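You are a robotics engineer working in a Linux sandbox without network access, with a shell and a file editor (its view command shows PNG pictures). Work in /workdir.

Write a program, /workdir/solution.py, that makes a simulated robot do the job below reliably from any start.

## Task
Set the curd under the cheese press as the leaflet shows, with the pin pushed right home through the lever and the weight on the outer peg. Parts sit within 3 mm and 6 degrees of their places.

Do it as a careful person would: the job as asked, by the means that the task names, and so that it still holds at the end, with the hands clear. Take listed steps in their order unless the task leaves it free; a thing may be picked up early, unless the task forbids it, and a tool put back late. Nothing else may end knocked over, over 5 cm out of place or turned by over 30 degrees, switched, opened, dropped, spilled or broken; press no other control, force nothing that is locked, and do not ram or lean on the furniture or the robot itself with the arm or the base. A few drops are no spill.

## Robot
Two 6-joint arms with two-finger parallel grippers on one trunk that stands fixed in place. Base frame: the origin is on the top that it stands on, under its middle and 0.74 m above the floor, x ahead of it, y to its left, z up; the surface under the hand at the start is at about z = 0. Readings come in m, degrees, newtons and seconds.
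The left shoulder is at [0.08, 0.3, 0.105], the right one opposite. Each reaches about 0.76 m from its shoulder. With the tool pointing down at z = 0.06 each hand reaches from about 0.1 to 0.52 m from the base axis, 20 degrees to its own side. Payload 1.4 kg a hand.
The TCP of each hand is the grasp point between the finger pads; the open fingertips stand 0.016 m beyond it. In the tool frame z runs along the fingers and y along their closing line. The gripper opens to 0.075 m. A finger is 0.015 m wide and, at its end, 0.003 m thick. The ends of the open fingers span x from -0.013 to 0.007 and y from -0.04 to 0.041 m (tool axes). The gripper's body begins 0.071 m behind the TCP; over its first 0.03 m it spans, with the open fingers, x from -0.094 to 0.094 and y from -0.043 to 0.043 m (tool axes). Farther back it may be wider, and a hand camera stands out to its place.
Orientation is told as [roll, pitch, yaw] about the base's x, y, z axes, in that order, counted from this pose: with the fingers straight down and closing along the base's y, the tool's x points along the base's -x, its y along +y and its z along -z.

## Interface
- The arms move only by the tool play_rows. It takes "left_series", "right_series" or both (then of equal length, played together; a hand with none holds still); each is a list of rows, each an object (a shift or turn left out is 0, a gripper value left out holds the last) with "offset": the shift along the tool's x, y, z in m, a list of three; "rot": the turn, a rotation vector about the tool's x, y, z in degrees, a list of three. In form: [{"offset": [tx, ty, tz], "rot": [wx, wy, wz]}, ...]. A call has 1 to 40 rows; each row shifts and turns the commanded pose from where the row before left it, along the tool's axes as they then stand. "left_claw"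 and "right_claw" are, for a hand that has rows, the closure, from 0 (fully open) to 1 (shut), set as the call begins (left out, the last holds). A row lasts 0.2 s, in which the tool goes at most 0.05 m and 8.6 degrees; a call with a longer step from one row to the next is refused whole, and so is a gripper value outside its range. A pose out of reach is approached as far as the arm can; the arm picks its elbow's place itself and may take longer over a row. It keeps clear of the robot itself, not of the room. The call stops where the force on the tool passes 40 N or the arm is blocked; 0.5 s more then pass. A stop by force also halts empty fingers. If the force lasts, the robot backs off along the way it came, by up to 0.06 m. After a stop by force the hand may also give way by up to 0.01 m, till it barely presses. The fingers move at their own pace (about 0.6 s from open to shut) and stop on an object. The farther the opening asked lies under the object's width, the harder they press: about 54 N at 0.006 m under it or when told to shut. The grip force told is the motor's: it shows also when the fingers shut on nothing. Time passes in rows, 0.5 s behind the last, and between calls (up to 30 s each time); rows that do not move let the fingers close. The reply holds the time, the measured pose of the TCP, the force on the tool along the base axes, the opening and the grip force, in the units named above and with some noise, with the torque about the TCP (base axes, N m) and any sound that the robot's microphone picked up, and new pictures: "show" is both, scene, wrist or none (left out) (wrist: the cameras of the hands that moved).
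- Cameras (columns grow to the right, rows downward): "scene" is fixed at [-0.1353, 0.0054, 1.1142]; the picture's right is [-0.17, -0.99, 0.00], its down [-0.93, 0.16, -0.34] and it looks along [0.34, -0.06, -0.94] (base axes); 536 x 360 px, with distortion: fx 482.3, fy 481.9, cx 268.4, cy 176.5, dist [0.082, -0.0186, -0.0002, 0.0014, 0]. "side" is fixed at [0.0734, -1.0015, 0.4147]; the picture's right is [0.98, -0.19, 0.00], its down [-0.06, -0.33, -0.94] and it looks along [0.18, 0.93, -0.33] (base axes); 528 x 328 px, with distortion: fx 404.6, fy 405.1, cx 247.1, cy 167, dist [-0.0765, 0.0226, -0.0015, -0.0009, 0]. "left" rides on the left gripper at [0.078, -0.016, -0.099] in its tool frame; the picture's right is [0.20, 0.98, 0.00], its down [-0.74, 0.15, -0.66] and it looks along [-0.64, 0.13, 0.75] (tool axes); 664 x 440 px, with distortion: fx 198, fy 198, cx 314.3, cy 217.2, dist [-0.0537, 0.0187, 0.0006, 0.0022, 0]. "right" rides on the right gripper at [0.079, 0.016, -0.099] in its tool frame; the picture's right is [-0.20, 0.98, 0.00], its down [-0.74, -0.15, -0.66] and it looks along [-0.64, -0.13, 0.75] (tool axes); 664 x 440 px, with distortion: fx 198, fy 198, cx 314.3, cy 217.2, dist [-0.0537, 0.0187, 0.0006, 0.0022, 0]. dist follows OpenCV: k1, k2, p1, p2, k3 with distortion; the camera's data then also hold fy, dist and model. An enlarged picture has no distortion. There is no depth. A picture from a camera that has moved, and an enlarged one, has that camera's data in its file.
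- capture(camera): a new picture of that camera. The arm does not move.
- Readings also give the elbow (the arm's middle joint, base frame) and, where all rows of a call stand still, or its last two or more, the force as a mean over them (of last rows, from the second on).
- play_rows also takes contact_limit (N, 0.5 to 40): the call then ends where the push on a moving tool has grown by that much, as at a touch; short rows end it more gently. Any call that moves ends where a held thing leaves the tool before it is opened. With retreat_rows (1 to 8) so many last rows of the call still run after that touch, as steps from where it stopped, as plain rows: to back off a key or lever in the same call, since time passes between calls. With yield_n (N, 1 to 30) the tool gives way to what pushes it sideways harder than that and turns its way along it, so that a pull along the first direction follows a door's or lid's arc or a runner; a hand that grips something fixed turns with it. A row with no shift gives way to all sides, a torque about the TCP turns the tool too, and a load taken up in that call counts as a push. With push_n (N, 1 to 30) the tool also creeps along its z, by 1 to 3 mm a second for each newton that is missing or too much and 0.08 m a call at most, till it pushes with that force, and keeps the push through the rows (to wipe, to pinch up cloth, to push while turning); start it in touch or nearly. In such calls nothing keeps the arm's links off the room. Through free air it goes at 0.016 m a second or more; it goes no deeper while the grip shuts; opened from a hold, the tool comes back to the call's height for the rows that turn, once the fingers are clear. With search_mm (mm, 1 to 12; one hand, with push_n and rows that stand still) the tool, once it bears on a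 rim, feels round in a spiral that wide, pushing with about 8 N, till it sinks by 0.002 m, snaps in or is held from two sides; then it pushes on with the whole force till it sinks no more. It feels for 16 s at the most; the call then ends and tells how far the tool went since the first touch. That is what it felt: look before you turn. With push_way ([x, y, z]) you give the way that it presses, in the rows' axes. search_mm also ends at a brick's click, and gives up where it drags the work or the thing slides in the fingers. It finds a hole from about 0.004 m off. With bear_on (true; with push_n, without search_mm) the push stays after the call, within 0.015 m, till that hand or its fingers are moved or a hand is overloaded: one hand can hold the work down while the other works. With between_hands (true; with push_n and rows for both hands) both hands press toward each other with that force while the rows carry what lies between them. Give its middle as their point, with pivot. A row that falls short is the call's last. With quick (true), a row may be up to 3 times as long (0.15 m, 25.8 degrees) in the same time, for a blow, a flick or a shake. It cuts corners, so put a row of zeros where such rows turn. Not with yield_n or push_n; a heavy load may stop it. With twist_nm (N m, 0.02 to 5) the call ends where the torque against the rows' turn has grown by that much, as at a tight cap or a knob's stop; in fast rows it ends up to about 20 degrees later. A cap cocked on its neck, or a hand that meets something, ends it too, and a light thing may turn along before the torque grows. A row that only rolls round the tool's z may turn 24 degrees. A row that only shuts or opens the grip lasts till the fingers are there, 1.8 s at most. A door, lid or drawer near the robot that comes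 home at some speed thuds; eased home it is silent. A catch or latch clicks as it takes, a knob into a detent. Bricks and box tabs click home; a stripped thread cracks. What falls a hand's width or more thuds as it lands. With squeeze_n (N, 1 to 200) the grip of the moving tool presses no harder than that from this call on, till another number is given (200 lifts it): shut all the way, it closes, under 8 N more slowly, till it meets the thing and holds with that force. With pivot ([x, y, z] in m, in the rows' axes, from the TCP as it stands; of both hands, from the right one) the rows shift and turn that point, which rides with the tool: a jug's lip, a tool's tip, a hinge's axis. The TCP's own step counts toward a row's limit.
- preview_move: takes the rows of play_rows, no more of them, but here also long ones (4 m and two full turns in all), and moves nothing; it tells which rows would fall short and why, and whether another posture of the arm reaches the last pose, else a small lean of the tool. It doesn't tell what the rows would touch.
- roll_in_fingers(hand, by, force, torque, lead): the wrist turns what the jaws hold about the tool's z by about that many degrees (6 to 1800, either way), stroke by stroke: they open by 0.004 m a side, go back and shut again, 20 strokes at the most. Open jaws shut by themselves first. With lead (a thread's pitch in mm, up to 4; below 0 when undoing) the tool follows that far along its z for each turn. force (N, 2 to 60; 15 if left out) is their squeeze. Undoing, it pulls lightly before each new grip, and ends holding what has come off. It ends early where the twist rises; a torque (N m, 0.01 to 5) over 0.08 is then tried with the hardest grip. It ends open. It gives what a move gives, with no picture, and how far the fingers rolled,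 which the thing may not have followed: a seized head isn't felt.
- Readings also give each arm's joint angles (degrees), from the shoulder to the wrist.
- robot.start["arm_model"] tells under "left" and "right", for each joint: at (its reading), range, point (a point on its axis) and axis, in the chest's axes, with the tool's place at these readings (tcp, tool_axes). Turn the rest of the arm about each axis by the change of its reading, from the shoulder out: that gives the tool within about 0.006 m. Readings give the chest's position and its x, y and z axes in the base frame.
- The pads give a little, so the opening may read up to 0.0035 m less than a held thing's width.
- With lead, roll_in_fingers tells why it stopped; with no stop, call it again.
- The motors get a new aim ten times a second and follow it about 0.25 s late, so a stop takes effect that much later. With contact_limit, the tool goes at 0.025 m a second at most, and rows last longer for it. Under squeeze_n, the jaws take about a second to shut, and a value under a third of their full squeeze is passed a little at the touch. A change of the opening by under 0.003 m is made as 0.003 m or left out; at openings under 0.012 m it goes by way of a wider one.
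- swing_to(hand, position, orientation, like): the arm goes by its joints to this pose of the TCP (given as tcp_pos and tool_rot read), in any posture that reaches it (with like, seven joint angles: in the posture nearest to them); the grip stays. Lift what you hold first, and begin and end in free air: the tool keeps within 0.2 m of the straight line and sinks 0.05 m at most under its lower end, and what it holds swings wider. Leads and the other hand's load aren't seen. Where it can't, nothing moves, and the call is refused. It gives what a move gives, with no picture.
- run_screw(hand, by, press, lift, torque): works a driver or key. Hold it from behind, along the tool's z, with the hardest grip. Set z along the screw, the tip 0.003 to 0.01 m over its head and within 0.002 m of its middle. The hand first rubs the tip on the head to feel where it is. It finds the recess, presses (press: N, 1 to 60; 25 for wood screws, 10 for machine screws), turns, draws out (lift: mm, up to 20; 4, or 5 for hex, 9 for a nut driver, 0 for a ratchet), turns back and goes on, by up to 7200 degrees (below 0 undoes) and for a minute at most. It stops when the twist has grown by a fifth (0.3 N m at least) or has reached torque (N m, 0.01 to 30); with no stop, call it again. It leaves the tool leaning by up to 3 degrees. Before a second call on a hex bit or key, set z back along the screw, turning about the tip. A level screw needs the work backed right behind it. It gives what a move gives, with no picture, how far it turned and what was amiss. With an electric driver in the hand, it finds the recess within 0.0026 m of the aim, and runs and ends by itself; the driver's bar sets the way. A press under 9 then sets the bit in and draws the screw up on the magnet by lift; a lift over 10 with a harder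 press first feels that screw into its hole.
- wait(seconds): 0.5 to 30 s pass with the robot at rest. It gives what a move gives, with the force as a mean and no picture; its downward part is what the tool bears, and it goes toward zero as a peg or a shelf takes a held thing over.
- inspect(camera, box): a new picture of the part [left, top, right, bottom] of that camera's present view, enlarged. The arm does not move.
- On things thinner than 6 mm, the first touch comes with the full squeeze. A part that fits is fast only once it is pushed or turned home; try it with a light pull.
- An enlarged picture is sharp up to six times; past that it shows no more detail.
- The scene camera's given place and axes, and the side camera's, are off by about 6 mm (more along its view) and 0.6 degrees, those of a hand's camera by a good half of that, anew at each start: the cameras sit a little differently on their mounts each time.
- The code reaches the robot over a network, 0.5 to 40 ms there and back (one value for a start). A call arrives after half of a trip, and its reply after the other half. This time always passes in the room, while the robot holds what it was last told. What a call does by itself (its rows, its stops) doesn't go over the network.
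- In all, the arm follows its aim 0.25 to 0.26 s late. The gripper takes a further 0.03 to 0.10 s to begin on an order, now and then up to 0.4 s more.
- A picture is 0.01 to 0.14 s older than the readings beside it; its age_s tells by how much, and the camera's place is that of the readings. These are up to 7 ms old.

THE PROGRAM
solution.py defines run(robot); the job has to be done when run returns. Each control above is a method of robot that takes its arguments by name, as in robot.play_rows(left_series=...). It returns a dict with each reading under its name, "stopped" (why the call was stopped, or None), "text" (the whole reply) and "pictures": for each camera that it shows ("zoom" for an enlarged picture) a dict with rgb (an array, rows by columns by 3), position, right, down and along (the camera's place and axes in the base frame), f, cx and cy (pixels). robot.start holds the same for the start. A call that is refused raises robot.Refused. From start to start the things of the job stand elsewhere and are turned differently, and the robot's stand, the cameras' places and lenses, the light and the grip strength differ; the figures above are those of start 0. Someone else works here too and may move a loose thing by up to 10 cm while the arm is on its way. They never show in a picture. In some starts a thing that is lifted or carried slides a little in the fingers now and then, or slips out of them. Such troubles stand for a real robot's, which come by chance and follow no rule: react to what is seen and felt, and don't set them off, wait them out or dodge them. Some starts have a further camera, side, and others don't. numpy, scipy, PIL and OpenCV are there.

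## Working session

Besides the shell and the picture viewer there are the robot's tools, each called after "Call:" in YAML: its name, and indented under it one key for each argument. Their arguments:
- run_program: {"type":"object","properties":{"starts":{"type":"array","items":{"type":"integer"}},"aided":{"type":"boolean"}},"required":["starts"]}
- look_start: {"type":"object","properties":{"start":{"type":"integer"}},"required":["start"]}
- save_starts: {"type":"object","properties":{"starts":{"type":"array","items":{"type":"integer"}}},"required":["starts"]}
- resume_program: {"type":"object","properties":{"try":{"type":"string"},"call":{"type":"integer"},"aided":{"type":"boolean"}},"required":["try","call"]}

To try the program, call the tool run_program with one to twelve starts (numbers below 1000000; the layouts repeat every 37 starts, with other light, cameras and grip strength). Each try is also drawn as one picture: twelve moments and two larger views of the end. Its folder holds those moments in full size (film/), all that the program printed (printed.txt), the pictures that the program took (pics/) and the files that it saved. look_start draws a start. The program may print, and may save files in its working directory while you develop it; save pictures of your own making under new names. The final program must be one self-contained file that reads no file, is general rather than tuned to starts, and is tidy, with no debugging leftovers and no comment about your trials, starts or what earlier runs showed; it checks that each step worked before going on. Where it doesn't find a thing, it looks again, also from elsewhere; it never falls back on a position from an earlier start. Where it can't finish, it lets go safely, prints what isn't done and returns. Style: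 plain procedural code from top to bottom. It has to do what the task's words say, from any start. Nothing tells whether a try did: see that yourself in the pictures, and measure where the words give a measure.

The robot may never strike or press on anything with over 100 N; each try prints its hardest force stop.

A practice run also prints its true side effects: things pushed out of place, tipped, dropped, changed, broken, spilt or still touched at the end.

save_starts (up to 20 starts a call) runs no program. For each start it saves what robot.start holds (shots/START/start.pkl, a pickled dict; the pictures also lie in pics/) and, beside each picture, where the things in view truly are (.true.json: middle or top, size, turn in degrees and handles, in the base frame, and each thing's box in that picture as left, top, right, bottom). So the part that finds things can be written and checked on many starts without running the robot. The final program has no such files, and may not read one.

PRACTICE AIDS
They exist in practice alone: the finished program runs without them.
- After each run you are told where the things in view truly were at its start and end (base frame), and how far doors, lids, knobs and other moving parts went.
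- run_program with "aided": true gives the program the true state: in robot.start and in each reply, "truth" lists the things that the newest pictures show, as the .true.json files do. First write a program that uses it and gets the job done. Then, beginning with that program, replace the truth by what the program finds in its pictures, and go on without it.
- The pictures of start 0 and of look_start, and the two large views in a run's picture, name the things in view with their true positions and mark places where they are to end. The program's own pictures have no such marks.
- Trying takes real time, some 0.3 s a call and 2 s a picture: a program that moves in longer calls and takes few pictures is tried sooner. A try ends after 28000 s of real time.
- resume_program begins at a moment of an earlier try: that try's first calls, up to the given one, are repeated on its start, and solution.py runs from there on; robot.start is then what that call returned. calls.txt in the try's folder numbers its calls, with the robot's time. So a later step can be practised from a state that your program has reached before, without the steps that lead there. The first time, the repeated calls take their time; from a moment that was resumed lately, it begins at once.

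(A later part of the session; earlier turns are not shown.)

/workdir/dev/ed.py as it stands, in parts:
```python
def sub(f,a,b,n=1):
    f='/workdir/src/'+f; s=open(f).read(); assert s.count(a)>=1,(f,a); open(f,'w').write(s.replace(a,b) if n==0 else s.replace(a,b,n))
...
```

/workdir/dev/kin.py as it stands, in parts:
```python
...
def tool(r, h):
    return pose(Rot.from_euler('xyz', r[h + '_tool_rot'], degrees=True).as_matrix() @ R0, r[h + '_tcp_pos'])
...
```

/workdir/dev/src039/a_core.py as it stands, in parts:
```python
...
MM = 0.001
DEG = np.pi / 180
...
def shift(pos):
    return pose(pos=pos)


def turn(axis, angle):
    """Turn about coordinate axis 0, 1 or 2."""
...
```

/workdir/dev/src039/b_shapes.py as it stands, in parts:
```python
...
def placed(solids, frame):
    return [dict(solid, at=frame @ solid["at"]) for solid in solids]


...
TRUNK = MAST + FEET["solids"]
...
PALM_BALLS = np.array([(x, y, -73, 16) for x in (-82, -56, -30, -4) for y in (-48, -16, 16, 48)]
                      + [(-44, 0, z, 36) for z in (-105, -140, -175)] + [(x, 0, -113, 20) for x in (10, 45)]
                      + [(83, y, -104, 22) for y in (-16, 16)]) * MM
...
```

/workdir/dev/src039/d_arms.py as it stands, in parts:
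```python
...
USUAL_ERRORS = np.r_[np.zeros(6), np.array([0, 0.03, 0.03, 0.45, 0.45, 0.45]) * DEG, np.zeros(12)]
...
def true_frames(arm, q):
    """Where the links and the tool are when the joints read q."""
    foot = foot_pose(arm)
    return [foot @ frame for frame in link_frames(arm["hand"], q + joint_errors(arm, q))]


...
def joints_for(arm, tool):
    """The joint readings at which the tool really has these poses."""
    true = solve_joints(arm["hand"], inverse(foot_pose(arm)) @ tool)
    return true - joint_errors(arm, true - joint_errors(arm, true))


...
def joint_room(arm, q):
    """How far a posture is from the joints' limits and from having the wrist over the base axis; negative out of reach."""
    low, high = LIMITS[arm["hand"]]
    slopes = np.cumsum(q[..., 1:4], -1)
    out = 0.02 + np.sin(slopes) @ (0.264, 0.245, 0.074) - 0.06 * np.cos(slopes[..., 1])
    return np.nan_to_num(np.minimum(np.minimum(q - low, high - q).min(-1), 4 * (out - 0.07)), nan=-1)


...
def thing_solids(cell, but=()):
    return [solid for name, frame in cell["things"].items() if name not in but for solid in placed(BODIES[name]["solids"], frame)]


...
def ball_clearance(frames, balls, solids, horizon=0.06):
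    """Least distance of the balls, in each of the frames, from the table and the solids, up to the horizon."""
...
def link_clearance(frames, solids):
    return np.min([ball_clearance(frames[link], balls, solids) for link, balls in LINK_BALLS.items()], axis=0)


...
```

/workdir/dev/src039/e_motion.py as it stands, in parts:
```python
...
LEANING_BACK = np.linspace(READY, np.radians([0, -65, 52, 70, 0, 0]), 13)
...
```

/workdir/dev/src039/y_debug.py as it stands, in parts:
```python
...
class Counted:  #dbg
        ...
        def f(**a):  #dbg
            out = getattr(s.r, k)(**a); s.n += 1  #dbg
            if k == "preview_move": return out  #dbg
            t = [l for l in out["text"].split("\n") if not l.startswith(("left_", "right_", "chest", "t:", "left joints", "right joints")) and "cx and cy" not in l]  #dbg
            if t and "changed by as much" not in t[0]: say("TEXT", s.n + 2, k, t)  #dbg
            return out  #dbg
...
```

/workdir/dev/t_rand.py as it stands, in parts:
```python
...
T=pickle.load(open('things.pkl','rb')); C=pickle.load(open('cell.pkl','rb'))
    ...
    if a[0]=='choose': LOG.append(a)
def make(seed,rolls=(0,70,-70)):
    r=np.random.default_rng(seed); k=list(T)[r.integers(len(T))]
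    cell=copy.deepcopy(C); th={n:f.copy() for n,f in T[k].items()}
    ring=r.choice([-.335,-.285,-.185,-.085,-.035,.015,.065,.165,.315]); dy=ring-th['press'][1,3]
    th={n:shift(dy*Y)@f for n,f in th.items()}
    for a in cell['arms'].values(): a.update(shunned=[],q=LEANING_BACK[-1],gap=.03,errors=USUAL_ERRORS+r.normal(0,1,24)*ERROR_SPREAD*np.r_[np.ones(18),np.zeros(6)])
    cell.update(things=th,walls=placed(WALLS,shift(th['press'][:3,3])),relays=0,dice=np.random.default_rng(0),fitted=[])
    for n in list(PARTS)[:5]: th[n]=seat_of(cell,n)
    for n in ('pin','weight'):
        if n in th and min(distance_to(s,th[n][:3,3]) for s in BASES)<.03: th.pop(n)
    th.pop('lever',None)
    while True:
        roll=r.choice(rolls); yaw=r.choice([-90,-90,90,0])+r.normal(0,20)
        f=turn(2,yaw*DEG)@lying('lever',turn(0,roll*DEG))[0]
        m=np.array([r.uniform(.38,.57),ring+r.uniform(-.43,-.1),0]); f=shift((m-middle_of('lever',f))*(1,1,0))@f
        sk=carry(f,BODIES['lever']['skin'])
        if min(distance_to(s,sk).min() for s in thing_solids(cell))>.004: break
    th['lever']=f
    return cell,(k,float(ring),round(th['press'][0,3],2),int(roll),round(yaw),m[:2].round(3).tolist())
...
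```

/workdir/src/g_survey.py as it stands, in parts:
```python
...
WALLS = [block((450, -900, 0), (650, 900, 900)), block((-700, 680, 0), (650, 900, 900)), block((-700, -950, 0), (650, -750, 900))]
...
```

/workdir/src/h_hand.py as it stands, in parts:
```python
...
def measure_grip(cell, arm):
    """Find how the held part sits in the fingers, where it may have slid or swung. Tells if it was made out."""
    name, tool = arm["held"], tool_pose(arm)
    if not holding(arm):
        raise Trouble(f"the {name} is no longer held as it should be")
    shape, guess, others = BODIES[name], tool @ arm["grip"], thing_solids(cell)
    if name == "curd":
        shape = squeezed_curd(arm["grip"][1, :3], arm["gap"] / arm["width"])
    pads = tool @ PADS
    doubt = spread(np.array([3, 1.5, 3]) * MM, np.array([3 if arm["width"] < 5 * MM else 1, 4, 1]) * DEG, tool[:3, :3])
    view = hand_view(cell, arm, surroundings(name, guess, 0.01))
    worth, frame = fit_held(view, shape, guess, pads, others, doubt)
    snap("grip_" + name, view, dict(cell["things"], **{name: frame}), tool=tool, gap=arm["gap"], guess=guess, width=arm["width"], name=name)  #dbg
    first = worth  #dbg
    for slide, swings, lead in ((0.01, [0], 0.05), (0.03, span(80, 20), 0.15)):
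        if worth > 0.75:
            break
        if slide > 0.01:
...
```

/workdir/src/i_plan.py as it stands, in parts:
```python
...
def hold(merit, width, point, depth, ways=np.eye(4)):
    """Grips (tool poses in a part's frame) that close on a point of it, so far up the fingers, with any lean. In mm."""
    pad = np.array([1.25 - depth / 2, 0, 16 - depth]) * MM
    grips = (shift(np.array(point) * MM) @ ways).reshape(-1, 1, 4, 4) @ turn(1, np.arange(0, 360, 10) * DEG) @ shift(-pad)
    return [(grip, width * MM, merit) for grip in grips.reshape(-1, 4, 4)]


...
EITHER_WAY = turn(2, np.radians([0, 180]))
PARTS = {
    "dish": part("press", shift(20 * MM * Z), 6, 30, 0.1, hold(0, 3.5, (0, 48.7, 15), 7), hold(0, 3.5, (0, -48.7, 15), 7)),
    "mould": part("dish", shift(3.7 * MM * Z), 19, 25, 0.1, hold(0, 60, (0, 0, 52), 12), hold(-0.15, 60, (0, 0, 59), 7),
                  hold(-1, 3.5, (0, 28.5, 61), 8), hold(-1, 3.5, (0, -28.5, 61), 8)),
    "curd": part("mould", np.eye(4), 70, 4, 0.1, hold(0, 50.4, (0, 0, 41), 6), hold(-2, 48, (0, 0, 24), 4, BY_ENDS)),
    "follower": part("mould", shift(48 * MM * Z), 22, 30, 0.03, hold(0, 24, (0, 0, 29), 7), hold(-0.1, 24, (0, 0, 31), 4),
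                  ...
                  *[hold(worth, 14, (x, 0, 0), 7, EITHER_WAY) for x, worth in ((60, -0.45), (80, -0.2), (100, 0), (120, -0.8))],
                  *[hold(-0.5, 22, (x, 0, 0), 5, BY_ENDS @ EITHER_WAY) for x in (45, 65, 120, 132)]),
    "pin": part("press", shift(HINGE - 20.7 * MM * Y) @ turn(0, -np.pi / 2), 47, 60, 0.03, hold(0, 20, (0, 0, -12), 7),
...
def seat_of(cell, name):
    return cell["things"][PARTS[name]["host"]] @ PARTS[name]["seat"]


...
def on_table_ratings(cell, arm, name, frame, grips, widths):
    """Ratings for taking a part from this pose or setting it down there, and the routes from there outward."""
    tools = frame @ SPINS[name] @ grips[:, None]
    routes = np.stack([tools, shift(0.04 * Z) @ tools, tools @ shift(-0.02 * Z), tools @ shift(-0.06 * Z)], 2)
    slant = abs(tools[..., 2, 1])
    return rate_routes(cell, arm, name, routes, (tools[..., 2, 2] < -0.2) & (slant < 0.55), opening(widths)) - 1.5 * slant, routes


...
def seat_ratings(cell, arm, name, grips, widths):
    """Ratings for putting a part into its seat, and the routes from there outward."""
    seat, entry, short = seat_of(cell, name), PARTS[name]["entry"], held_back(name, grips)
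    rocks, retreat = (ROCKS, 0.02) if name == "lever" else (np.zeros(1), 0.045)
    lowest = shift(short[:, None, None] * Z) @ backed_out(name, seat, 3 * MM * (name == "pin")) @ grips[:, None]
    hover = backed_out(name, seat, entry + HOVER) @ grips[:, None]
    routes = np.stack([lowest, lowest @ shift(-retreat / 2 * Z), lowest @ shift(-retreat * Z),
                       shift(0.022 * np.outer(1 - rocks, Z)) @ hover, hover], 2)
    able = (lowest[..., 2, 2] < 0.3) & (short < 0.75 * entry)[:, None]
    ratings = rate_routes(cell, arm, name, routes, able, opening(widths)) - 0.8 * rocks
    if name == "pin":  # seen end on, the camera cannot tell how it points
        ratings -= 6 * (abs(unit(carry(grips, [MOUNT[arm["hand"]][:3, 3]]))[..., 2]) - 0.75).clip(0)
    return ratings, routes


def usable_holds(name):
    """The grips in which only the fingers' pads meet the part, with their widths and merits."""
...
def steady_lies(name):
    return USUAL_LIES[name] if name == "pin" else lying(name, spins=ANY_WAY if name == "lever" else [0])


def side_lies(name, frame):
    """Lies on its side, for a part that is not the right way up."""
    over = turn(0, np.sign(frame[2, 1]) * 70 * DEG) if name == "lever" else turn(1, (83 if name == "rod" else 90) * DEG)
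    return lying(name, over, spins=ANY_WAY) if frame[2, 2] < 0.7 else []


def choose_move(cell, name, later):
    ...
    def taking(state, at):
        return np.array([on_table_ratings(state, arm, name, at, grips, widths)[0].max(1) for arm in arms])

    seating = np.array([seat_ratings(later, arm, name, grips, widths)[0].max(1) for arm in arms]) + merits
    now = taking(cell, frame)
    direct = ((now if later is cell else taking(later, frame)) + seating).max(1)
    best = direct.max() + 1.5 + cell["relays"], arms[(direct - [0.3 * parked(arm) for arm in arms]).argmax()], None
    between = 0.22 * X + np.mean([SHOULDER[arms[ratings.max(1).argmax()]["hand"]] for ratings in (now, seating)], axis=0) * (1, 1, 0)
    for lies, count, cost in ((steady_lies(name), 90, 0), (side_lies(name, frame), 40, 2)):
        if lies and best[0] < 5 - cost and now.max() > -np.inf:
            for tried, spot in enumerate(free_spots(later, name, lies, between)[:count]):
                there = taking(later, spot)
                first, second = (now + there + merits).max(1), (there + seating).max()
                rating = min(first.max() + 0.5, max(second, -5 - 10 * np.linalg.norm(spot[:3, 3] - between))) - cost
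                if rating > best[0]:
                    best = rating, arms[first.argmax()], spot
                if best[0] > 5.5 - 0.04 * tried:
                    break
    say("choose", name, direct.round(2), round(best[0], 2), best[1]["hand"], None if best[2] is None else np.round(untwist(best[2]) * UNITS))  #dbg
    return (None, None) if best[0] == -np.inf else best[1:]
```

```bash
cd /workdir/dev; pkill -f t_rand; sed -i 's/^def make(seed/import load; load.say=say\ndef make(seed/' t_rand.py; cat /tmp/r0.txt | head -3; export OMP_NUM_THREADS=1 OPENBLAS_NUM_THREADS=1; (timeout 400 python t_rand.py 0 30 > /tmp/r0.txt 2>&1 &) ; timeout 400 python t_rand.py 30 60 > /tmp/r1.txt 2>&1; sleep 5; cat /tmp/r0.txt /tmp/r1.txt
```

```text
choose lever [-inf 0.96] 2.46 right None
Traceback (most recent call last):
  File "/workdir/dev/t_rand.py", line 37, in <module>
0 28 0.015 0.3 -70 -55 [0.49, -0.316] ['r:2.46 direct 0.96'] 7s
1 11 -0.035 0.3 0 96 [0.416, -0.2] ['r:5.83 direct 4.33'] 1s
2 28 -0.185 0.3 70 -69 [0.467, -0.319] ['l:-inf'] 0s
3 19 -0.335 0.3 -70 -94 [0.513, -0.669] ['r:-4.66', 'r:-0.16 direct -2.66'] 14s
4 17 0.315 0.3 -70 83 [0.514, -0.086] ['l:-inf'] 0s
5 16 0.165 0.3 0 -93 [0.532, -0.139] ['r:4.25 direct 2.75'] 2s
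6 10 -0.035 0.25 70 101 [0.493, -0.395] ['r:-7.99', 'l:-7.44', 'l:-7.4', 'l:-7.38', 'l:-7.37'] 33s
7 30 0.015 0.3 -70 -75 [0.391, -0.287] ['r:1.88 direct 0.38'] 7s
8 17 -0.185 0.3 -70 -21 [0.412, -0.608] ['l:-inf'] 0s
9 10 0.165 0.25 0 -79 [0.457, -0.049] ['r:4.89 direct 3.39'] 1s
10 18 0.315 0.3 0 -27 [0.534, 0.163] ['l:1.09', 'l:3.59 direct 1.09'] 7s
11 3 -0.285 0.3 0 -9 [0.404, -0.471] ['r:0.07 direct -1.43'] 4s
12 14 -0.185 0.3 70 102 [0.511, -0.588] ['r:-8.23', 'r:-7.26', 'r:-7.45', 'r:-7.31', 'r:-7.22'] 43s
13 29 0.165 0.3 0 83 [0.53, -0.212] ['r:3.83', 'l:6.33 direct 3.83'] 4s
14 3 0.165 0.3 0 -8 [0.533, -0.043] ['r:3.41', 'r:5.91 direct 3.41'] 4s
15 30 0.065 0.3 0 -89 [0.453, -0.341] ['r:5.39 direct 3.89'] 1s
16 12 0.015 0.3 -70 -110 [0.507, -0.368] ['r:2.22 direct 0.72'] 9s
17 17 0.165 0.3 0 -116 [0.484, -0.235] ['r:4.56 direct 3.06'] 2s
18 29 -0.085 0.3 -70 -93 [0.523, -0.403] ['r:2.15 direct 0.65'] 9s
19 14 -0.085 0.3 -70 109 [0.511, -0.476] ['l:-inf'] 1s
20 29 -0.185 0.3 -70 -78 [0.438, -0.602] ['r:-3.72', 'l:2.42 direct -0.08'] 16s
21 7 0.165 0.3 0 -95 [0.565, -0.031] ['r:1.06 direct -0.44'] 5s
22 18 -0.085 0.3 70 -124 [0.562, -0.377] ['l:-inf'] 1s
23 0 0.065 0.25 0 -98 [0.412, -0.169] ['r:6.06 direct 4.56'] 0s
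24 9 -0.185 0.25 -70 76 [0.511, -0.532] ['l:-inf'] 0s
25 12 -0.285 0.3 70 -106 [0.55, -0.687] ['l:-inf'] 0s
26 28 -0.035 0.3 70 93 [0.472, -0.28] ['r:-8.03', 'l:-7.83', 'l:-7.67', 'l:-7.83', 'l:-7.59'] 35s
27 0 0.065 0.25 0 -88 [0.391, -0.152] ['r:5.78 direct 4.28'] 1s
28 15 0.165 0.3 70 10 [0.536, -0.033] ['l:-inf'] 1s
29 30 -0.335 0.3 -70 -100 [0.476, -0.613] ['r:-2.88 direct -4.38'] 8s
30 2 -0.185 0.3 0 -12 [0.548, -0.418] ['l:-inf'] 1s
31 13 0.315 0.3 0 105 [0.499, 0.014] ['l:2.05', 'l:4.55 direct 2.05'] 7s
32 29 -0.285 0.3 0 26 [0.568, -0.551] ['r:1.97', 'r:4.47 direct 1.97'] 7s
33 29 -0.085 0.3 70 -101 [0.457, -0.45] ['l:-inf'] 1s
34 1 -0.335 0.3 -70 -95 [0.413, -0.584] ['r:-0.89 direct -2.39'] 6s
35 2 -0.085 0.3 0 -84 [0.537, -0.465] ['r:4.46', 'l:6.96 direct 4.46'] 3s
36 9 -0.285 0.25 -70 12 [0.551, -0.543] ['r:-7.92', 'r:-7.44', 'l:-7.24', 'l:-7.35', 'l:-7.13'] 35s
37 3 0.065 0.3 0 -87 [0.403, -0.129] ['r:5.49 direct 3.99'] 1s
38 5 -0.035 0.3 0 -68 [0.53, -0.265] ['r:4.5', 'r:7.0 direct 4.5'] 3s
39 31 -0.035 0.3 0 101 [0.514, -0.388] ['r:5.7 direct 4.2'] 1s
40 13 0.065 0.3 70 -89 [0.406, -0.331] ['l:-inf'] 0s
41 15 0.315 0.3 0 -101 [0.518, -0.098] ['r:-0.92', 'l:1.58 direct -0.92'] 8s
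42 2 0.065 0.3 0 -100 [0.424, -0.353] ['r:5.74 direct 4.24'] 1s
43 12 0.015 0.3 70 -101 [0.461, -0.213] ['l:-inf'] 1s
44 16 -0.285 0.3 -70 -104 [0.542, -0.626] ['r:-3.85', 'l:2.16 direct -0.34'] 15s
45 30 0.015 0.3 -70 -111 [0.445, -0.167] ['r:1.87 direct 0.37'] 9s
46 12 0.315 0.3 -70 -91 [0.509, 0.088] ['l:-3.87', 'r:2.42 direct -0.08'] 14s
47 2 0.065 0.3 0 84 [0.43, -0.346] ['r:4.83 direct 3.33'] 2s
48 3 -0.085 0.3 -70 77 [0.531, -0.442] ['l:-inf'] 1s
49 1 -0.085 0.3 0 -74 [0.431, -0.359] ['r:5.3 direct 3.8'] 1s
50 18 0.165 0.3 70 -87 [0.395, -0.258] ['r:-8.79', 'l:-7.62', 'l:-7.55', 'l:-7.32', 'l:-7.61'] 39s
51 9 0.315 0.25 0 99 [0.469, -0.013] ['r:-0.49', 'l:2.01 direct -0.49'] 9s
52 31 0.015 0.3 70 111 [0.382, -0.354] ['r:-8.03', 'r:-7.93', 'l:-8.08', 'l:-7.89', 'l:-7.74'] 34s
53 18 -0.335 0.3 0 103 [0.545, -0.627] ['r:-1.41', 'r:7.16 direct 4.66'] 6s
54 7 -0.185 0.3 70 -62 [0.525, -0.377] ['l:-inf'] 1s
55 31 0.165 0.3 -70 87 [0.417, -0.239] ['r:-5.78', 'r:0.64 direct -1.86'] 12s
56 8 0.065 0.3 70 -98 [0.552, -0.249] ['l:-inf'] 1s
57 1 0.065 0.3 0 -86 [0.429, -0.166] ['r:5.37 direct 3.87'] 1s
58 12 -0.185 0.3 0 -115 [0.532, -0.574] ['l:-inf'] 1s
59 18 0.015 0.3 70 -91 [0.56, -0.366] ['l:-inf'] 1s
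```

```bash
cd /workdir/dev; python - <<'E'
from ed import *
sub('i_plan.py','''for x in (45, 65, 120, 132)]),''','''for x in (45, 65, 120, 132)],
                  *[hold(worth, 8, (x, 0, 23), 5, turn(2, 90 * DEG) @ EITHER_WAY) for x, worth in ((160, -0.7), (210, -2))]),''')
sub('i_plan.py','''    able = (lowest[..., 2, 2] < 0.3) & (short < 0.75 * entry)[:, None]
''','''    by_peg = (name == "lever") & (widths < 10 * MM)  # good for standing it up, but not for guiding it
    able = (lowest[..., 2, 2] < 0.3) & ((short < 0.75 * entry) & ~by_peg)[:, None]
''')
sub('i_plan.py','''    for lies, count, cost in ((steady_lies(name), 90, 0), (side_lies(name, frame), 40, 2)):
        if lies and best[0] < 5 - cost and now.max() > -np.inf:
''','''    righting = seating
    for lies, count, cost in ((steady_lies(name), 90, 0), (side_lies(name, frame), 40, 2)):
        if lies and best[0] < 5 - cost and now.max() > -np.inf:
            onward = righting
''')
sub('i_plan.py','''                first, second = (now + there + merits).max(1), (there + seating).max()
''','''                first, second = (now + there + merits).max(1), (there + onward).max()
                righting = np.maximum(righting, there + merits - 2)
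''')
E
grep -n "def choose_move" -A 32 ../src/i_plan.py | tail -18; export OMP_NUM_THREADS=1 OPENBLAS_NUM_THREADS=1; (timeout 560 python t_rand.py 0 30 > /tmp/r0.txt 2>&1 &) ; timeout 560 python t_rand.py 30 60 > /tmp/r1.txt 2>&1; sleep 5; cat /tmp/r0.txt /tmp/r1.txt
```

```text
222-    between = 0.22 * X + np.mean([SHOULDER[arms[ratings.max(1).argmax()]["hand"]] for ratings in (now, seating)], axis=0) * (1, 1, 0)
223-    righting = seating
224-    for lies, count, cost in ((steady_lies(name), 90, 0), (side_lies(name, frame), 40, 2)):
225-        if lies and best[0] < 5 - cost and now.max() > -np.inf:
226-            onward = righting
227-            for tried, spot in enumerate(free_spots(later, name, lies, between)[:count]):
228-                there = taking(later, spot)
229-                first, second = (now + there + merits).max(1), (there + onward).max()
230-                righting = np.maximum(righting, there + merits - 2)
231-                rating = min(first.max() + 0.5, max(second, -5 - 10 * np.linalg.norm(spot[:3, 3] - between))) - cost
232-                if rating > best[0]:
233-                    best = rating, arms[first.argmax()], spot
234-                if best[0] > 5.5 - 0.04 * tried:
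235-                    break
236-    say("choose", name, direct.round(2), round(best[0], 2), best[1]["hand"], None if best[2] is None else np.round(untwist(best[2]) * UNITS))  #dbg
237-    return (None, None) if best[0] == -np.inf else best[1:]
238-
239-
0 28 0.015 0.3 -70 -55 [0.49, -0.316] ['r:2.46 direct 0.96'] 9s
1 11 -0.035 0.3 0 96 [0.416, -0.2] ['r:5.83 direct 4.33'] 1s
2 28 -0.185 0.3 70 -69 [0.467, -0.319] ['r:2.56', 'r:5.06 direct 2.56'] 10s
3 19 -0.335 0.3 -70 -94 [0.513, -0.669] ['r:-4.22', 'l:-0.13', 'r:3.37 direct -0.13'] 21s
4 17 0.315 0.3 -70 83 [0.514, -0.086] ['r:0.96', 'r:1.63 direct -0.87'] 16s
5 16 0.165 0.3 0 -93 [0.532, -0.139] ['r:4.25 direct 2.75'] 3s
6 10 -0.035 0.25 70 101 [0.493, -0.395] ['r:-3.54', 'l:2.31', 'l:7.97 direct 4.47'] 18s
7 30 0.015 0.3 -70 -75 [0.391, -0.287] ['r:1.88 direct 0.38'] 10s
8 17 -0.185 0.3 -70 -21 [0.412, -0.608] ['r:-0.79', 'r:5.12 direct 2.62'] 10s
9 10 0.165 0.25 0 -79 [0.457, -0.049] ['r:4.89 direct 3.39'] 2s
10 18 0.315 0.3 0 -27 [0.534, 0.163] ['l:1.09', 'l:3.59 direct 1.09'] 11s
11 3 -0.285 0.3 0 -9 [0.404, -0.471] ['r:0.07 direct -1.43'] 7s
12 14 -0.185 0.3 70 102 [0.511, -0.588] ['r:-3.85', 'r:2.38', 'r:6.78 direct 3.28'] 18s
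13 29 0.165 0.3 0 83 [0.53, -0.212] ['r:3.83', 'l:6.33 direct 3.83'] 4s
14 3 0.165 0.3 0 -8 [0.533, -0.043] ['r:3.41', 'r:5.91 direct 3.41'] 4s
15 30 0.065 0.3 0 -89 [0.453, -0.341] ['r:5.39 direct 3.89'] 1s
16 12 0.015 0.3 -70 -110 [0.507, -0.368] ['r:2.22 direct 0.72'] 8s
17 17 0.165 0.3 0 -116 [0.484, -0.235] ['r:4.56 direct 3.06'] 2s
18 29 -0.085 0.3 -70 -93 [0.523, -0.403] ['r:2.15 direct 0.65'] 8s
19 14 -0.085 0.3 -70 109 [0.511, -0.476] ['r:4.0', 'r:6.5 direct 4.0'] 5s
20 29 -0.185 0.3 -70 -78 [0.438, -0.602] ['r:-3.72', 'l:3.42', 'r:6.99 direct 3.49'] 12s
21 7 0.165 0.3 0 -95 [0.565, -0.031] ['r:3.42', 'r:5.92 direct 3.42'] 4s
22 18 -0.085 0.3 70 -124 [0.562, -0.377] ['r:4.32', 'l:6.82 direct 4.32'] 3s
23 0 0.065 0.25 0 -98 [0.412, -0.169] ['r:6.06 direct 4.56'] 0s
24 9 -0.185 0.25 -70 76 [0.511, -0.532] ['r:1.89', 'r:4.98 direct 2.48'] 9s
25 12 -0.285 0.3 70 -106 [0.55, -0.687] ['r:0.27', 'r:2.77 direct 0.27'] 11s
30 2 -0.185 0.3 0 -12 [0.548, -0.418] ['l:-inf'] 1s
31 13 0.315 0.3 0 105 [0.499, 0.014] ['l:2.05', 'l:4.55 direct 2.05'] 8s
32 29 -0.285 0.3 0 26 [0.568, -0.551] ['r:1.97', 'r:4.47 direct 1.97'] 10s
33 29 -0.085 0.3 70 -101 [0.457, -0.45] ['r:4.57', 'r:7.35 direct 4.85'] 3s
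34 1 -0.335 0.3 -70 -95 [0.413, -0.584] ['r:-0.89 direct -2.39'] 9s
35 2 -0.085 0.3 0 -84 [0.537, -0.465] ['r:4.46', 'l:6.96 direct 4.46'] 4s
36 9 -0.285 0.25 -70 12 [0.551, -0.543] ['r:-7.92', 'l:0.49', 'l:0.86', 'l:0.75', 'l:0.78'] 41s
37 3 0.065 0.3 0 -87 [0.403, -0.129] ['r:5.49 direct 3.99'] 1s
38 5 -0.035 0.3 0 -68 [0.53, -0.265] ['r:4.5', 'r:7.0 direct 4.5'] 4s
39 31 -0.035 0.3 0 101 [0.514, -0.388] ['r:5.7 direct 4.2'] 1s
40 13 0.065 0.3 70 -89 [0.406, -0.331] ['r:4.0', 'r:6.5 direct 4.0'] 4s
41 15 0.315 0.3 0 -101 [0.518, -0.098] ['r:-0.92', 'l:1.58 direct -0.92'] 11s
42 2 0.065 0.3 0 -100 [0.424, -0.353] ['r:5.74 direct 4.24'] 1s
43 12 0.015 0.3 70 -101 [0.461, -0.213] ['r:4.27', 'r:6.77 direct 4.27'] 4s
44 16 -0.285 0.3 -70 -104 [0.542, -0.626] ['r:-3.85', 'l:2.16 direct -0.34'] 19s
45 30 0.015 0.3 -70 -111 [0.445, -0.167] ['r:1.87 direct 0.37'] 10s
46 12 0.315 0.3 -70 -91 [0.509, 0.088] ['l:-3.63', 'r:0.89', 'r:0.98 direct -2.52'] 21s
47 2 0.065 0.3 0 84 [0.43, -0.346] ['r:4.83 direct 3.33'] 2s
48 3 -0.085 0.3 -70 77 [0.531, -0.442] ['r:1.16', 'l:6.62 direct 4.12'] 9s
49 1 -0.085 0.3 0 -74 [0.431, -0.359] ['r:5.3 direct 3.8'] 1s
50 18 0.165 0.3 70 -87 [0.395, -0.258] ['r:4.17', 'l:6.67 direct 4.17'] 4s
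51 9 0.315 0.25 0 99 [0.469, -0.013] ['r:-0.14', 'l:2.36 direct -0.14'] 9s
52 31 0.015 0.3 70 111 [0.382, -0.354] ['r:-3.4', 'l:2.32', 'l:6.71 direct 3.21'] 15s
53 18 -0.335 0.3 0 103 [0.545, -0.627] ['r:3.88', 'r:7.06 direct 4.56'] 4s
54 7 -0.185 0.3 70 -62 [0.525, -0.377] ['r:4.35', 'r:6.85 direct 4.35'] 4s
55 31 0.165 0.3 -70 87 [0.417, -0.239] ['r:3.6', 'r:6.1 direct 3.6'] 3s
56 8 0.065 0.3 70 -98 [0.552, -0.249] ['r:4.21', 'r:6.71 direct 4.21'] 4s
57 1 0.065 0.3 0 -86 [0.429, -0.166] ['r:5.37 direct 3.87'] 1s
58 12 -0.185 0.3 0 -115 [0.532, -0.574] ['l:-inf'] 1s
59 18 0.015 0.3 70 -91 [0.56, -0.366] ['r:4.73', 'r:7.23 direct 4.73'] 2s
```

```bash
cd /workdir/dev; python - <<'E'
from ed import *
sub('i_plan.py','righting = np.maximum(righting, there + merits - 2)','righting = np.maximum(righting, np.minimum(there + merits - 2, second))')
E
cat > t_seat.py <<'E'
from t_rand import *
for x in (0.25,0.3):
  for y in (-.385,-.335,-.285,-.235,-.185,-.135,-.085,.015,.115,.165,.215,.265,.315,.365,.415):
    cell=copy.deepcopy(C); th=T[19]; d=np.array([x,y,0])-th['press'][:3,3]
    cell['things']={'press':shift(d)@th['press'],'leaflet':shift(d*(0,1,0))@th['leaflet']}; cell['walls']=placed(WALLS,shift((x,y,0)))
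    for a in cell['arms'].values(): a.update(shunned=[],q=LEANING_BACK[-1],gap=.03,errors=USUAL_ERRORS)
    row=f'{x} {y:6.3f} '
    for n in PARTS:
        g,w,m=usable_holds(n)
        row+=f' {n[:5]}'+'/'.join('%4.1f'%max(-9.9,(seat_ratings(cell,a,n,g,w)[0].max(1)+m).max()) for a in cell['arms'].values())
        cell['things'][n]=seat_of(cell,n)
    print(row,flush=True)
E
export OMP_NUM_THREADS=1 OPENBLAS_NUM_THREADS=1; python t_seat.py; python - <<'E'
from t_rand import *
for s in (30,58):
    cell,info=make(s); print(info,{n:(f[:2,3]*1000).round().tolist() for n,f in cell['things'].items() if n not in list(PARTS)[:5]})
    g,w,m=usable_holds('lever'); a=cell['arms']['right']; print(np.degrees(a['errors'][:6]).round(1))
    r=on_table_ratings(cell,a,'lever',cell['things']['lever'],g,w)[0].max(1); print(r.max(), np.isfinite(r).sum())
    print([ (seat_ratings(cell,a,'lever',g,w)[0].max(1)+m).max() for a in cell['arms'].values()])
    for n in cell['things']:
        if n!='lever':
            c=dict(cell,things={k:v for k,v in cell['things'].items() if k!=n}); rr=on_table_ratings(c,a,'lever',cell['things']['lever'],g,w)[0].max()
            if rr>r.max()+.1: print('  without',n,rr)
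    print('no walls',on_table_ratings(dict(cell,walls=[]),a,'lever',cell['things']['lever'],g,w)[0].max())
E
```

```text
0.25 -0.385  dish-9.9/ 2.8 mould-9.9/ 2.8 curd-9.9/ 2.6 follo-9.9/ 2.7 rod-9.9/ 2.9 lever-2.4/ 0.1 pin-1.1/-1.4 weigh-9.9/ 2.9
0.25 -0.335  dish-9.9/ 2.8 mould-9.9/ 2.6 curd-9.9/ 2.6 follo-9.9/ 2.8 rod-9.9/ 2.8 lever-0.1/-1.3 pin 2.4/-1.1 weigh-9.9/ 2.9
0.25 -0.285  dish-9.9/ 2.8 mould-9.9/ 2.6 curd-9.9/ 2.6 follo-9.9/ 2.8 rod 1.2/ 2.8 lever 1.3/-2.2 pin 2.5/ 1.6 weigh-2.5/ 2.8
0.25 -0.235  dish-9.9/ 2.8 mould-0.7/ 2.8 curd 1.2/ 2.8 follo 1.5/ 2.9 rod 1.6/ 2.9 lever 1.8/-0.9 pin 2.6/ 2.2 weigh 1.3/ 2.6
0.25 -0.185  dish 1.9/ 2.8 mould 1.6/ 2.8 curd 1.7/ 2.8 follo 1.9/ 2.9 rod 2.2/ 3.0 lever 2.2/ 1.5 pin 2.8/ 2.7 weigh 2.0/ 2.5
0.25 -0.135  dish 2.2/ 2.8 mould 2.4/ 2.8 curd 2.1/ 2.8 follo 2.4/ 2.9 rod 2.7/ 3.0 lever 2.3/ 2.0 pin 2.8/ 2.7 weigh 2.2/ 2.6
0.25 -0.085  dish 2.5/ 2.8 mould 2.6/ 2.9 curd 2.4/ 2.8 follo 2.5/ 2.9 rod 2.9/ 3.0 lever 2.5/ 2.3 pin 2.8/ 2.8 weigh 2.4/ 2.7
0.25  0.015  dish 2.8/ 2.7 mould 2.8/ 2.9 curd 2.4/ 2.8 follo 2.6/ 3.0 rod 3.0/ 3.0 lever 2.5/ 2.4 pin 2.7/ 2.8 weigh 2.8/ 2.9
0.25  0.115  dish 2.8/ 2.6 mould 2.8/ 2.8 curd 2.4/ 2.6 follo 2.7/ 2.8 rod 3.0/ 2.8 lever 1.9/ 2.0 pin-1.0/ 2.5 weigh 2.9/ 2.9
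0.25  0.165  dish 2.8/ 2.3 mould 2.8/ 2.7 curd 2.5/ 2.5 follo 2.7/ 2.7 rod 3.0/ 2.7 lever 1.1/ 1.7 pin-1.0/ 2.3 weigh 2.9/ 2.9
0.25  0.215  dish 2.8/ 1.7 mould 2.8/ 2.5 curd 2.6/ 2.3 follo 2.7/ 2.5 rod 2.9/ 2.5 lever 0.1/ 1.5 pin-1.4/ 2.1 weigh 2.9/ 2.8
0.25  0.265  dish 2.8/-9.9 mould 2.6/ 2.3 curd 2.6/ 2.1 follo 2.8/ 2.3 rod 2.8/ 2.3 lever-1.3/ 1.2 pin-1.1/-9.9 weigh 2.9/ 2.7
0.25  0.315  dish 2.8/-9.9 mould 2.6/ 2.1 curd 2.6/ 1.9 follo 2.8/ 2.1 rod 2.8/ 2.1 lever-2.2/ 1.0 pin 1.6/-9.9 weigh 2.8/ 2.5
0.25  0.365  dish 2.8/-9.9 mould 2.8/ 0.9 curd 2.8/ 1.6 follo 2.9/ 1.7 rod 2.9/ 1.9 lever-0.9/ 0.9 pin 2.2/-9.9 weigh 2.6/ 2.3
0.25  0.415  dish 2.8/-9.9 mould 2.8/-9.9 curd 2.8/-9.9 follo 2.9/-9.9 rod 3.0/ 1.7 lever 1.5/ 0.5 pin 2.7/-9.9 weigh 2.5/ 2.2
0.3 -0.385  dish-9.9/ 2.8 mould-9.9/ 2.8 curd-9.9/ 2.6 follo-9.9/ 2.8 rod-9.9/ 3.0 lever 0.6/ 0.7 pin 1.3/ 1.6 weigh-9.9/ 2.9
0.3 -0.335  dish-9.9/ 2.8 mould-9.9/ 2.8 curd-1.8/ 2.6 follo-1.1/ 2.8 rod 1.2/ 3.0 lever 1.0/-0.7 pin 2.3/ 1.9 weigh-9.9/ 2.9
0.3 -0.285  dish-9.9/ 2.8 mould 1.0/ 2.8 curd 1.3/ 2.7 follo 1.4/ 2.9 rod 1.6/ 3.0 lever 1.4/-1.1 pin 2.4/ 2.1 weigh-3.4/ 2.9
0.3 -0.235  dish-9.9/ 2.8 mould 1.4/ 2.8 curd 1.6/ 2.7 follo 1.6/ 2.9 rod 2.0/ 3.0 lever 1.7/-0.7 pin 2.5/ 2.3 weigh 1.4/ 2.9
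0.3 -0.185  dish-9.9/ 2.8 mould 2.0/ 2.8 curd 1.7/ 2.8 follo 1.8/ 2.9 rod 2.2/ 3.0 lever 2.1/ 1.6 pin 2.6/ 2.5 weigh 2.0/ 2.9
0.3 -0.135  dish 2.1/ 2.8 mould 2.1/ 2.8 curd 2.1/ 2.8 follo 2.3/ 2.9 rod 2.7/ 3.0 lever 2.2/ 2.2 pin 2.6/ 2.6 weigh 2.2/ 2.9
0.3 -0.085  dish 2.5/ 2.8 mould 2.4/ 2.9 curd 2.3/ 2.8 follo 2.5/ 2.9 rod 2.8/ 3.0 lever 2.3/ 2.2 pin 2.6/ 2.6 weigh 2.4/ 2.9
0.3  0.015  dish 2.6/ 2.7 mould 2.7/ 2.9 curd 2.4/ 2.8 follo 2.7/ 2.9 rod 3.0/ 2.9 lever 2.3/ 2.2 pin 2.4/ 2.6 weigh 2.7/ 2.9
0.3  0.115  dish 2.8/ 2.5 mould 2.8/ 2.7 curd 2.6/ 2.6 follo 2.7/ 2.8 rod 3.0/ 2.8 lever 1.8/ 1.8 pin 1.7/ 2.4 weigh 2.9/ 2.9
0.3  0.165  dish 2.8/ 2.1 mould 2.8/ 2.6 curd 2.6/ 2.4 follo 2.8/ 2.6 rod 3.0/ 2.6 lever 1.4/ 1.7 pin 1.5/ 2.3 weigh 2.9/ 2.9
0.3  0.215  dish 2.8/-2.8 mould 2.8/ 2.5 curd 2.6/ 2.2 follo 2.8/ 2.5 rod 3.0/ 2.4 lever 0.7/ 1.6 pin 1.6/ 2.1 weigh 2.9/ 2.8
0.3  0.265  dish 2.8/-9.9 mould 2.8/ 2.3 curd 2.6/ 2.0 follo 2.8/ 2.3 rod 3.0/ 2.2 lever-0.7/ 1.4 pin 1.9/ 1.2 weigh 2.9/ 2.6
0.3  0.315  dish 2.8/-9.9 mould 2.8/ 1.9 curd 2.7/ 1.8 follo 2.9/ 2.1 rod 3.0/ 2.1 lever-1.1/ 1.1 pin 2.1/-2.7 weigh 2.9/ 2.4
0.3  0.365  dish 2.8/-9.9 mould 2.8/-1.5 curd 2.7/ 1.4 follo 2.9/ 1.4 rod 3.0/ 1.8 lever-0.7/ 0.9 pin 2.3/-9.9 weigh 2.9/ 2.2
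0.3  0.415  dish 2.8/-9.9 mould 2.8/-9.9 curd 2.8/-9.9 follo 2.9/-9.9 rod 3.0/ 0.7 lever 1.6/ 0.7 pin 2.5/-9.9 weigh 2.9/ 2.0
(2, -0.185, np.float64(0.3), 0, -12, [0.548, -0.418]) {'press': [301.0, -185.0], 'leaflet': [483.0, -148.0], 'pin': [300.0, -434.0], 'slate': [276.0, 146.0], 'weight': [339.0, -630.0], 'pin rest': [351.0, -426.0], 'rod rest': [256.0, -516.0], 'lever rest': [481.0, -517.0], 'lever': [443.0, -395.0]}
[-0.8 -0.1  0.3 -1.6 -2.7 -1.7]
-inf 0
[np.float64(2.0973632071795136), np.float64(1.5016475614346119)]
  without leaflet 2.4183990054462474
no walls -inf
(12, -0.185, np.float64(0.3), 0, -115, [0.532, -0.574]) {'press': [301.0, -185.0], 'leaflet': [533.0, -216.0], 'cheeses': [652.0, -641.0], 'pin': [348.0, -491.0], 'slate': [275.0, 145.0], 'weight': [222.0, -616.0], 'pin rest': [364.0, -425.0], 'rod rest': [256.0, -515.0], 'lever': [578.0, -477.0]}
[ 1.1 -0.3 -0.7  1.2 -0.2  2.3]
-inf 0
[np.float64(2.0847106772063757), np.float64(1.788384812559215)]
no walls -inf
```

```bash
cd /workdir/dev; export OMP_NUM_THREADS=1 OPENBLAS_NUM_THREADS=1; python - <<'E'
from t_rand import *
for s in (58,):
    cell,info=make(s)
    g,w,m=usable_holds('lever'); a=cell['arms']['right']; f=cell['things']['lever']
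    solids = TRUNK + cell["walls"] + thing_solids(cell, ['lever'])
    for G,W,M in zip(g,w,m):
        if W<.01:
            t=f@G
            if t[2,2]<-.2:
                rt=np.stack([t,shift(.04*Z)@t,t@shift(-.02*Z),t@shift(-.06*Z)]); q=joints_for(a,rt); fr=true_frames(a,np.nan_to_num(q))
                print((G[:3,3]*1000).round(),t[:3,2].round(2),M.round(2),np.degrees(q[0]).round(),np.degrees(joint_room(a,q)).round(), ball_clearance(fr[-1],PALM_BALLS,solids).min().round(3), link_clearance(fr,solids).min().round(3))
E
```

```text
[160.  -5.  33.] [ 0.31 -0.15 -0.94] -0.7 [nan nan nan nan nan nan] [-57. -57. -57. -57.] 0.06 0.06
[160.  -3.  34.] [ 0.16 -0.07 -0.98] -0.7 [nan nan nan nan nan nan] [-57. -57. -57. -57.] 0.06 0.06
[160.  -1.  34.] [ 0. -0. -1.] -0.7 [nan nan nan nan nan nan] [-57. -57. -57. -57.] 0.06 0.06
[160.   1.  34.] [-0.16  0.07 -0.98] -0.7 [nan nan nan nan nan nan] [-57. -57. -57. -57.] 0.06 0.06
[160.   3.  34.] [-0.31  0.15 -0.94] -0.7 [nan nan nan nan nan nan] [-57. -57. -57. -57.] 0.06 0.06
[160.   4.  33.] [-0.45  0.21 -0.87] -0.7 [nan nan nan nan nan nan] [-57. -57. -57. -57.] 0.06 0.06
[160.   6.  32.] [-0.58  0.27 -0.77] -0.7 [nan nan nan nan nan nan] [-57. -57. -57. -57.] 0.06 0.06
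[160.   8.  31.] [-0.69  0.33 -0.64] -0.7 [nan nan nan nan nan nan] [-57. -57. -57. -57.] 0.06 0.06
[160.   5.  33.] [-0.31  0.15 -0.94] -0.7 [nan nan nan nan nan nan] [-57. -57. -57. -57.] 0.06 0.06
[160.   3.  34.] [-0.16  0.07 -0.98] -0.7 [nan nan nan nan nan nan] [-57. -57. -57. -57.] 0.06 0.06
[160.   1.  34.] [-0.  0. -1.] -0.7 [nan nan nan nan nan nan] [-57. -57. -57. -57.] 0.06 0.06
[160.  -1.  34.] [ 0.16 -0.07 -0.98] -0.7 [-38.  48.  57.  64.  -2. 166.] [-48. -48. -48. -48.] 0.06 0.06
[160.  -3.  34.] [ 0.31 -0.15 -0.94] -0.7 [-39.  38.  79.  42.  -4. 166.] [-48. -48. -48. -47.] 0.06 0.06
[160.  -4.  33.] [ 0.45 -0.21 -0.87] -0.7 [-40.  32.  95.  23.  -6. 166.] [-48. -48. -48. -47.] 0.05 0.06
[160.  -6.  32.] [ 0.58 -0.27 -0.77] -0.7 [-40.  30. 107.   3.  -9. 167.] [-49. -49. -48. -48.] 0.03 0.06
[160.  -8.  31.] [ 0.69 -0.33 -0.64] -0.7 [-41.  30. 117. -17. -11. 168.] [-50. -50. -50. -49.] 0.01 0.06
[210.  -5.  33.] [ 0.31 -0.15 -0.94] -2.0 [nan nan nan nan nan nan] [-57. -57. -57. -57.] 0.06 0.06
[210.  -3.  34.] [ 0.16 -0.07 -0.98] -2.0 [nan nan nan nan nan nan] [-57. -57. -57. -57.] 0.06 0.06
[210.  -1.  34.] [ 0. -0. -1.] -2.0 [nan nan nan nan nan nan] [-57. -57. -57. -57.] 0.06 0.06
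[210.   1.  34.] [-0.16  0.07 -0.98] -2.0 [nan nan nan nan nan nan] [-57. -57. -57. -57.] 0.06 0.06
[210.   3.  34.] [-0.31  0.15 -0.94] -2.0 [nan nan nan nan nan nan] [-57. -57. -57. -57.] 0.06 0.06
[210.   4.  33.] [-0.45  0.21 -0.87] -2.0 [nan nan nan nan nan nan] [-57. -57. -57. -57.] 0.06 0.06
[210.   6.  32.] [-0.58  0.27 -0.77] -2.0 [nan nan nan nan nan nan] [-57. -57. -57. -57.] 0.06 0.06
[210.   8.  31.] [-0.69  0.33 -0.64] -2.0 [nan nan nan nan nan nan] [-57. -57. -57. -57.] 0.06 0.06
[210.   5.  33.] [-0.31  0.15 -0.94] -2.0 [nan nan nan nan nan nan] [-57. -57. -57. -57.] 0.06 0.06
[210.   3.  34.] [-0.16  0.07 -0.98] -2.0 [nan nan nan nan nan nan] [-57. -57. -57. -57.] 0.06 0.06
[210.   1.  34.] [-0.  0. -1.] -2.0 [nan nan nan nan nan nan] [-57. -57. -57. -57.] 0.06 0.06
[210.  -1.  34.] [ 0.16 -0.07 -0.98] -2.0 [-44.  53.  49.  68.  -3. 160.] [-42. -42. -42. -42.] 0.06 0.06
[210.  -3.  34.] [ 0.31 -0.15 -0.94] -2.0 [-45.  42.  73.  45.  -6. 160.] [-42. -42. -42. -41.] 0.06 0.06
[210.  -4.  33.] [ 0.45 -0.21 -0.87] -2.0 [-46.  36.  89.  26. -10. 160.] [-42. -42. -42. -41.] 0.05 0.06
[210.  -6.  32.] [ 0.58 -0.27 -0.77] -2.0 [-47.  32. 102.   6. -13. 162.] [-44. -44. -43. -42.] 0.03 0.06
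[210.  -8.  31.] [ 0.69 -0.33 -0.64] -2.0 [-48.  33. 112. -13. -16. 163.] [-45. -45. -45. -44.] 0.01 0.06
```

```bash
cd /workdir/dev; python - <<'E'
from ed import *
sub('i_plan.py','''*[hold(worth, 8, (x, 0, 23), 5, turn(2, 90 * DEG) @ EITHER_WAY) for x, worth in ((160, -0.7), (210, -2))]),''',
'''*[hold(worth, 8, (x, 0, z), depth, turn(2, 90 * DEG) @ EITHER_WAY)
                    for x, z, depth, worth in ((160, 23, 5, -0.7), (160, 25, 4, -1.4), (210, 23, 5, -2.2), (210, 25, 4, -3))]),''')
sub('h_hand.py','''np.array([3 if arm["width"] < 5 * MM else 1, 4, 1]) * DEG, tool[:3, :3])''','''np.array([3 if arm["width"] < 10 * MM else 1, 4, 1]) * DEG, tool[:3, :3])''')
E
export OMP_NUM_THREADS=1 OPENBLAS_NUM_THREADS=1; python t_rand.py 58 59; python t_rand.py 36 37; cd ..; dev/go.sh
```

```text
58 12 -0.185 0.3 0 -115 [0.532, -0.574] ['r:4.2', 'r:6.7 direct 4.2'] 3s
36 9 -0.285 0.25 -70 12 [0.551, -0.543] ['r:-7.92', 'l:0.16', 'r:0.04', 'l:-1.14', 'l:-1.04'] 39s
```

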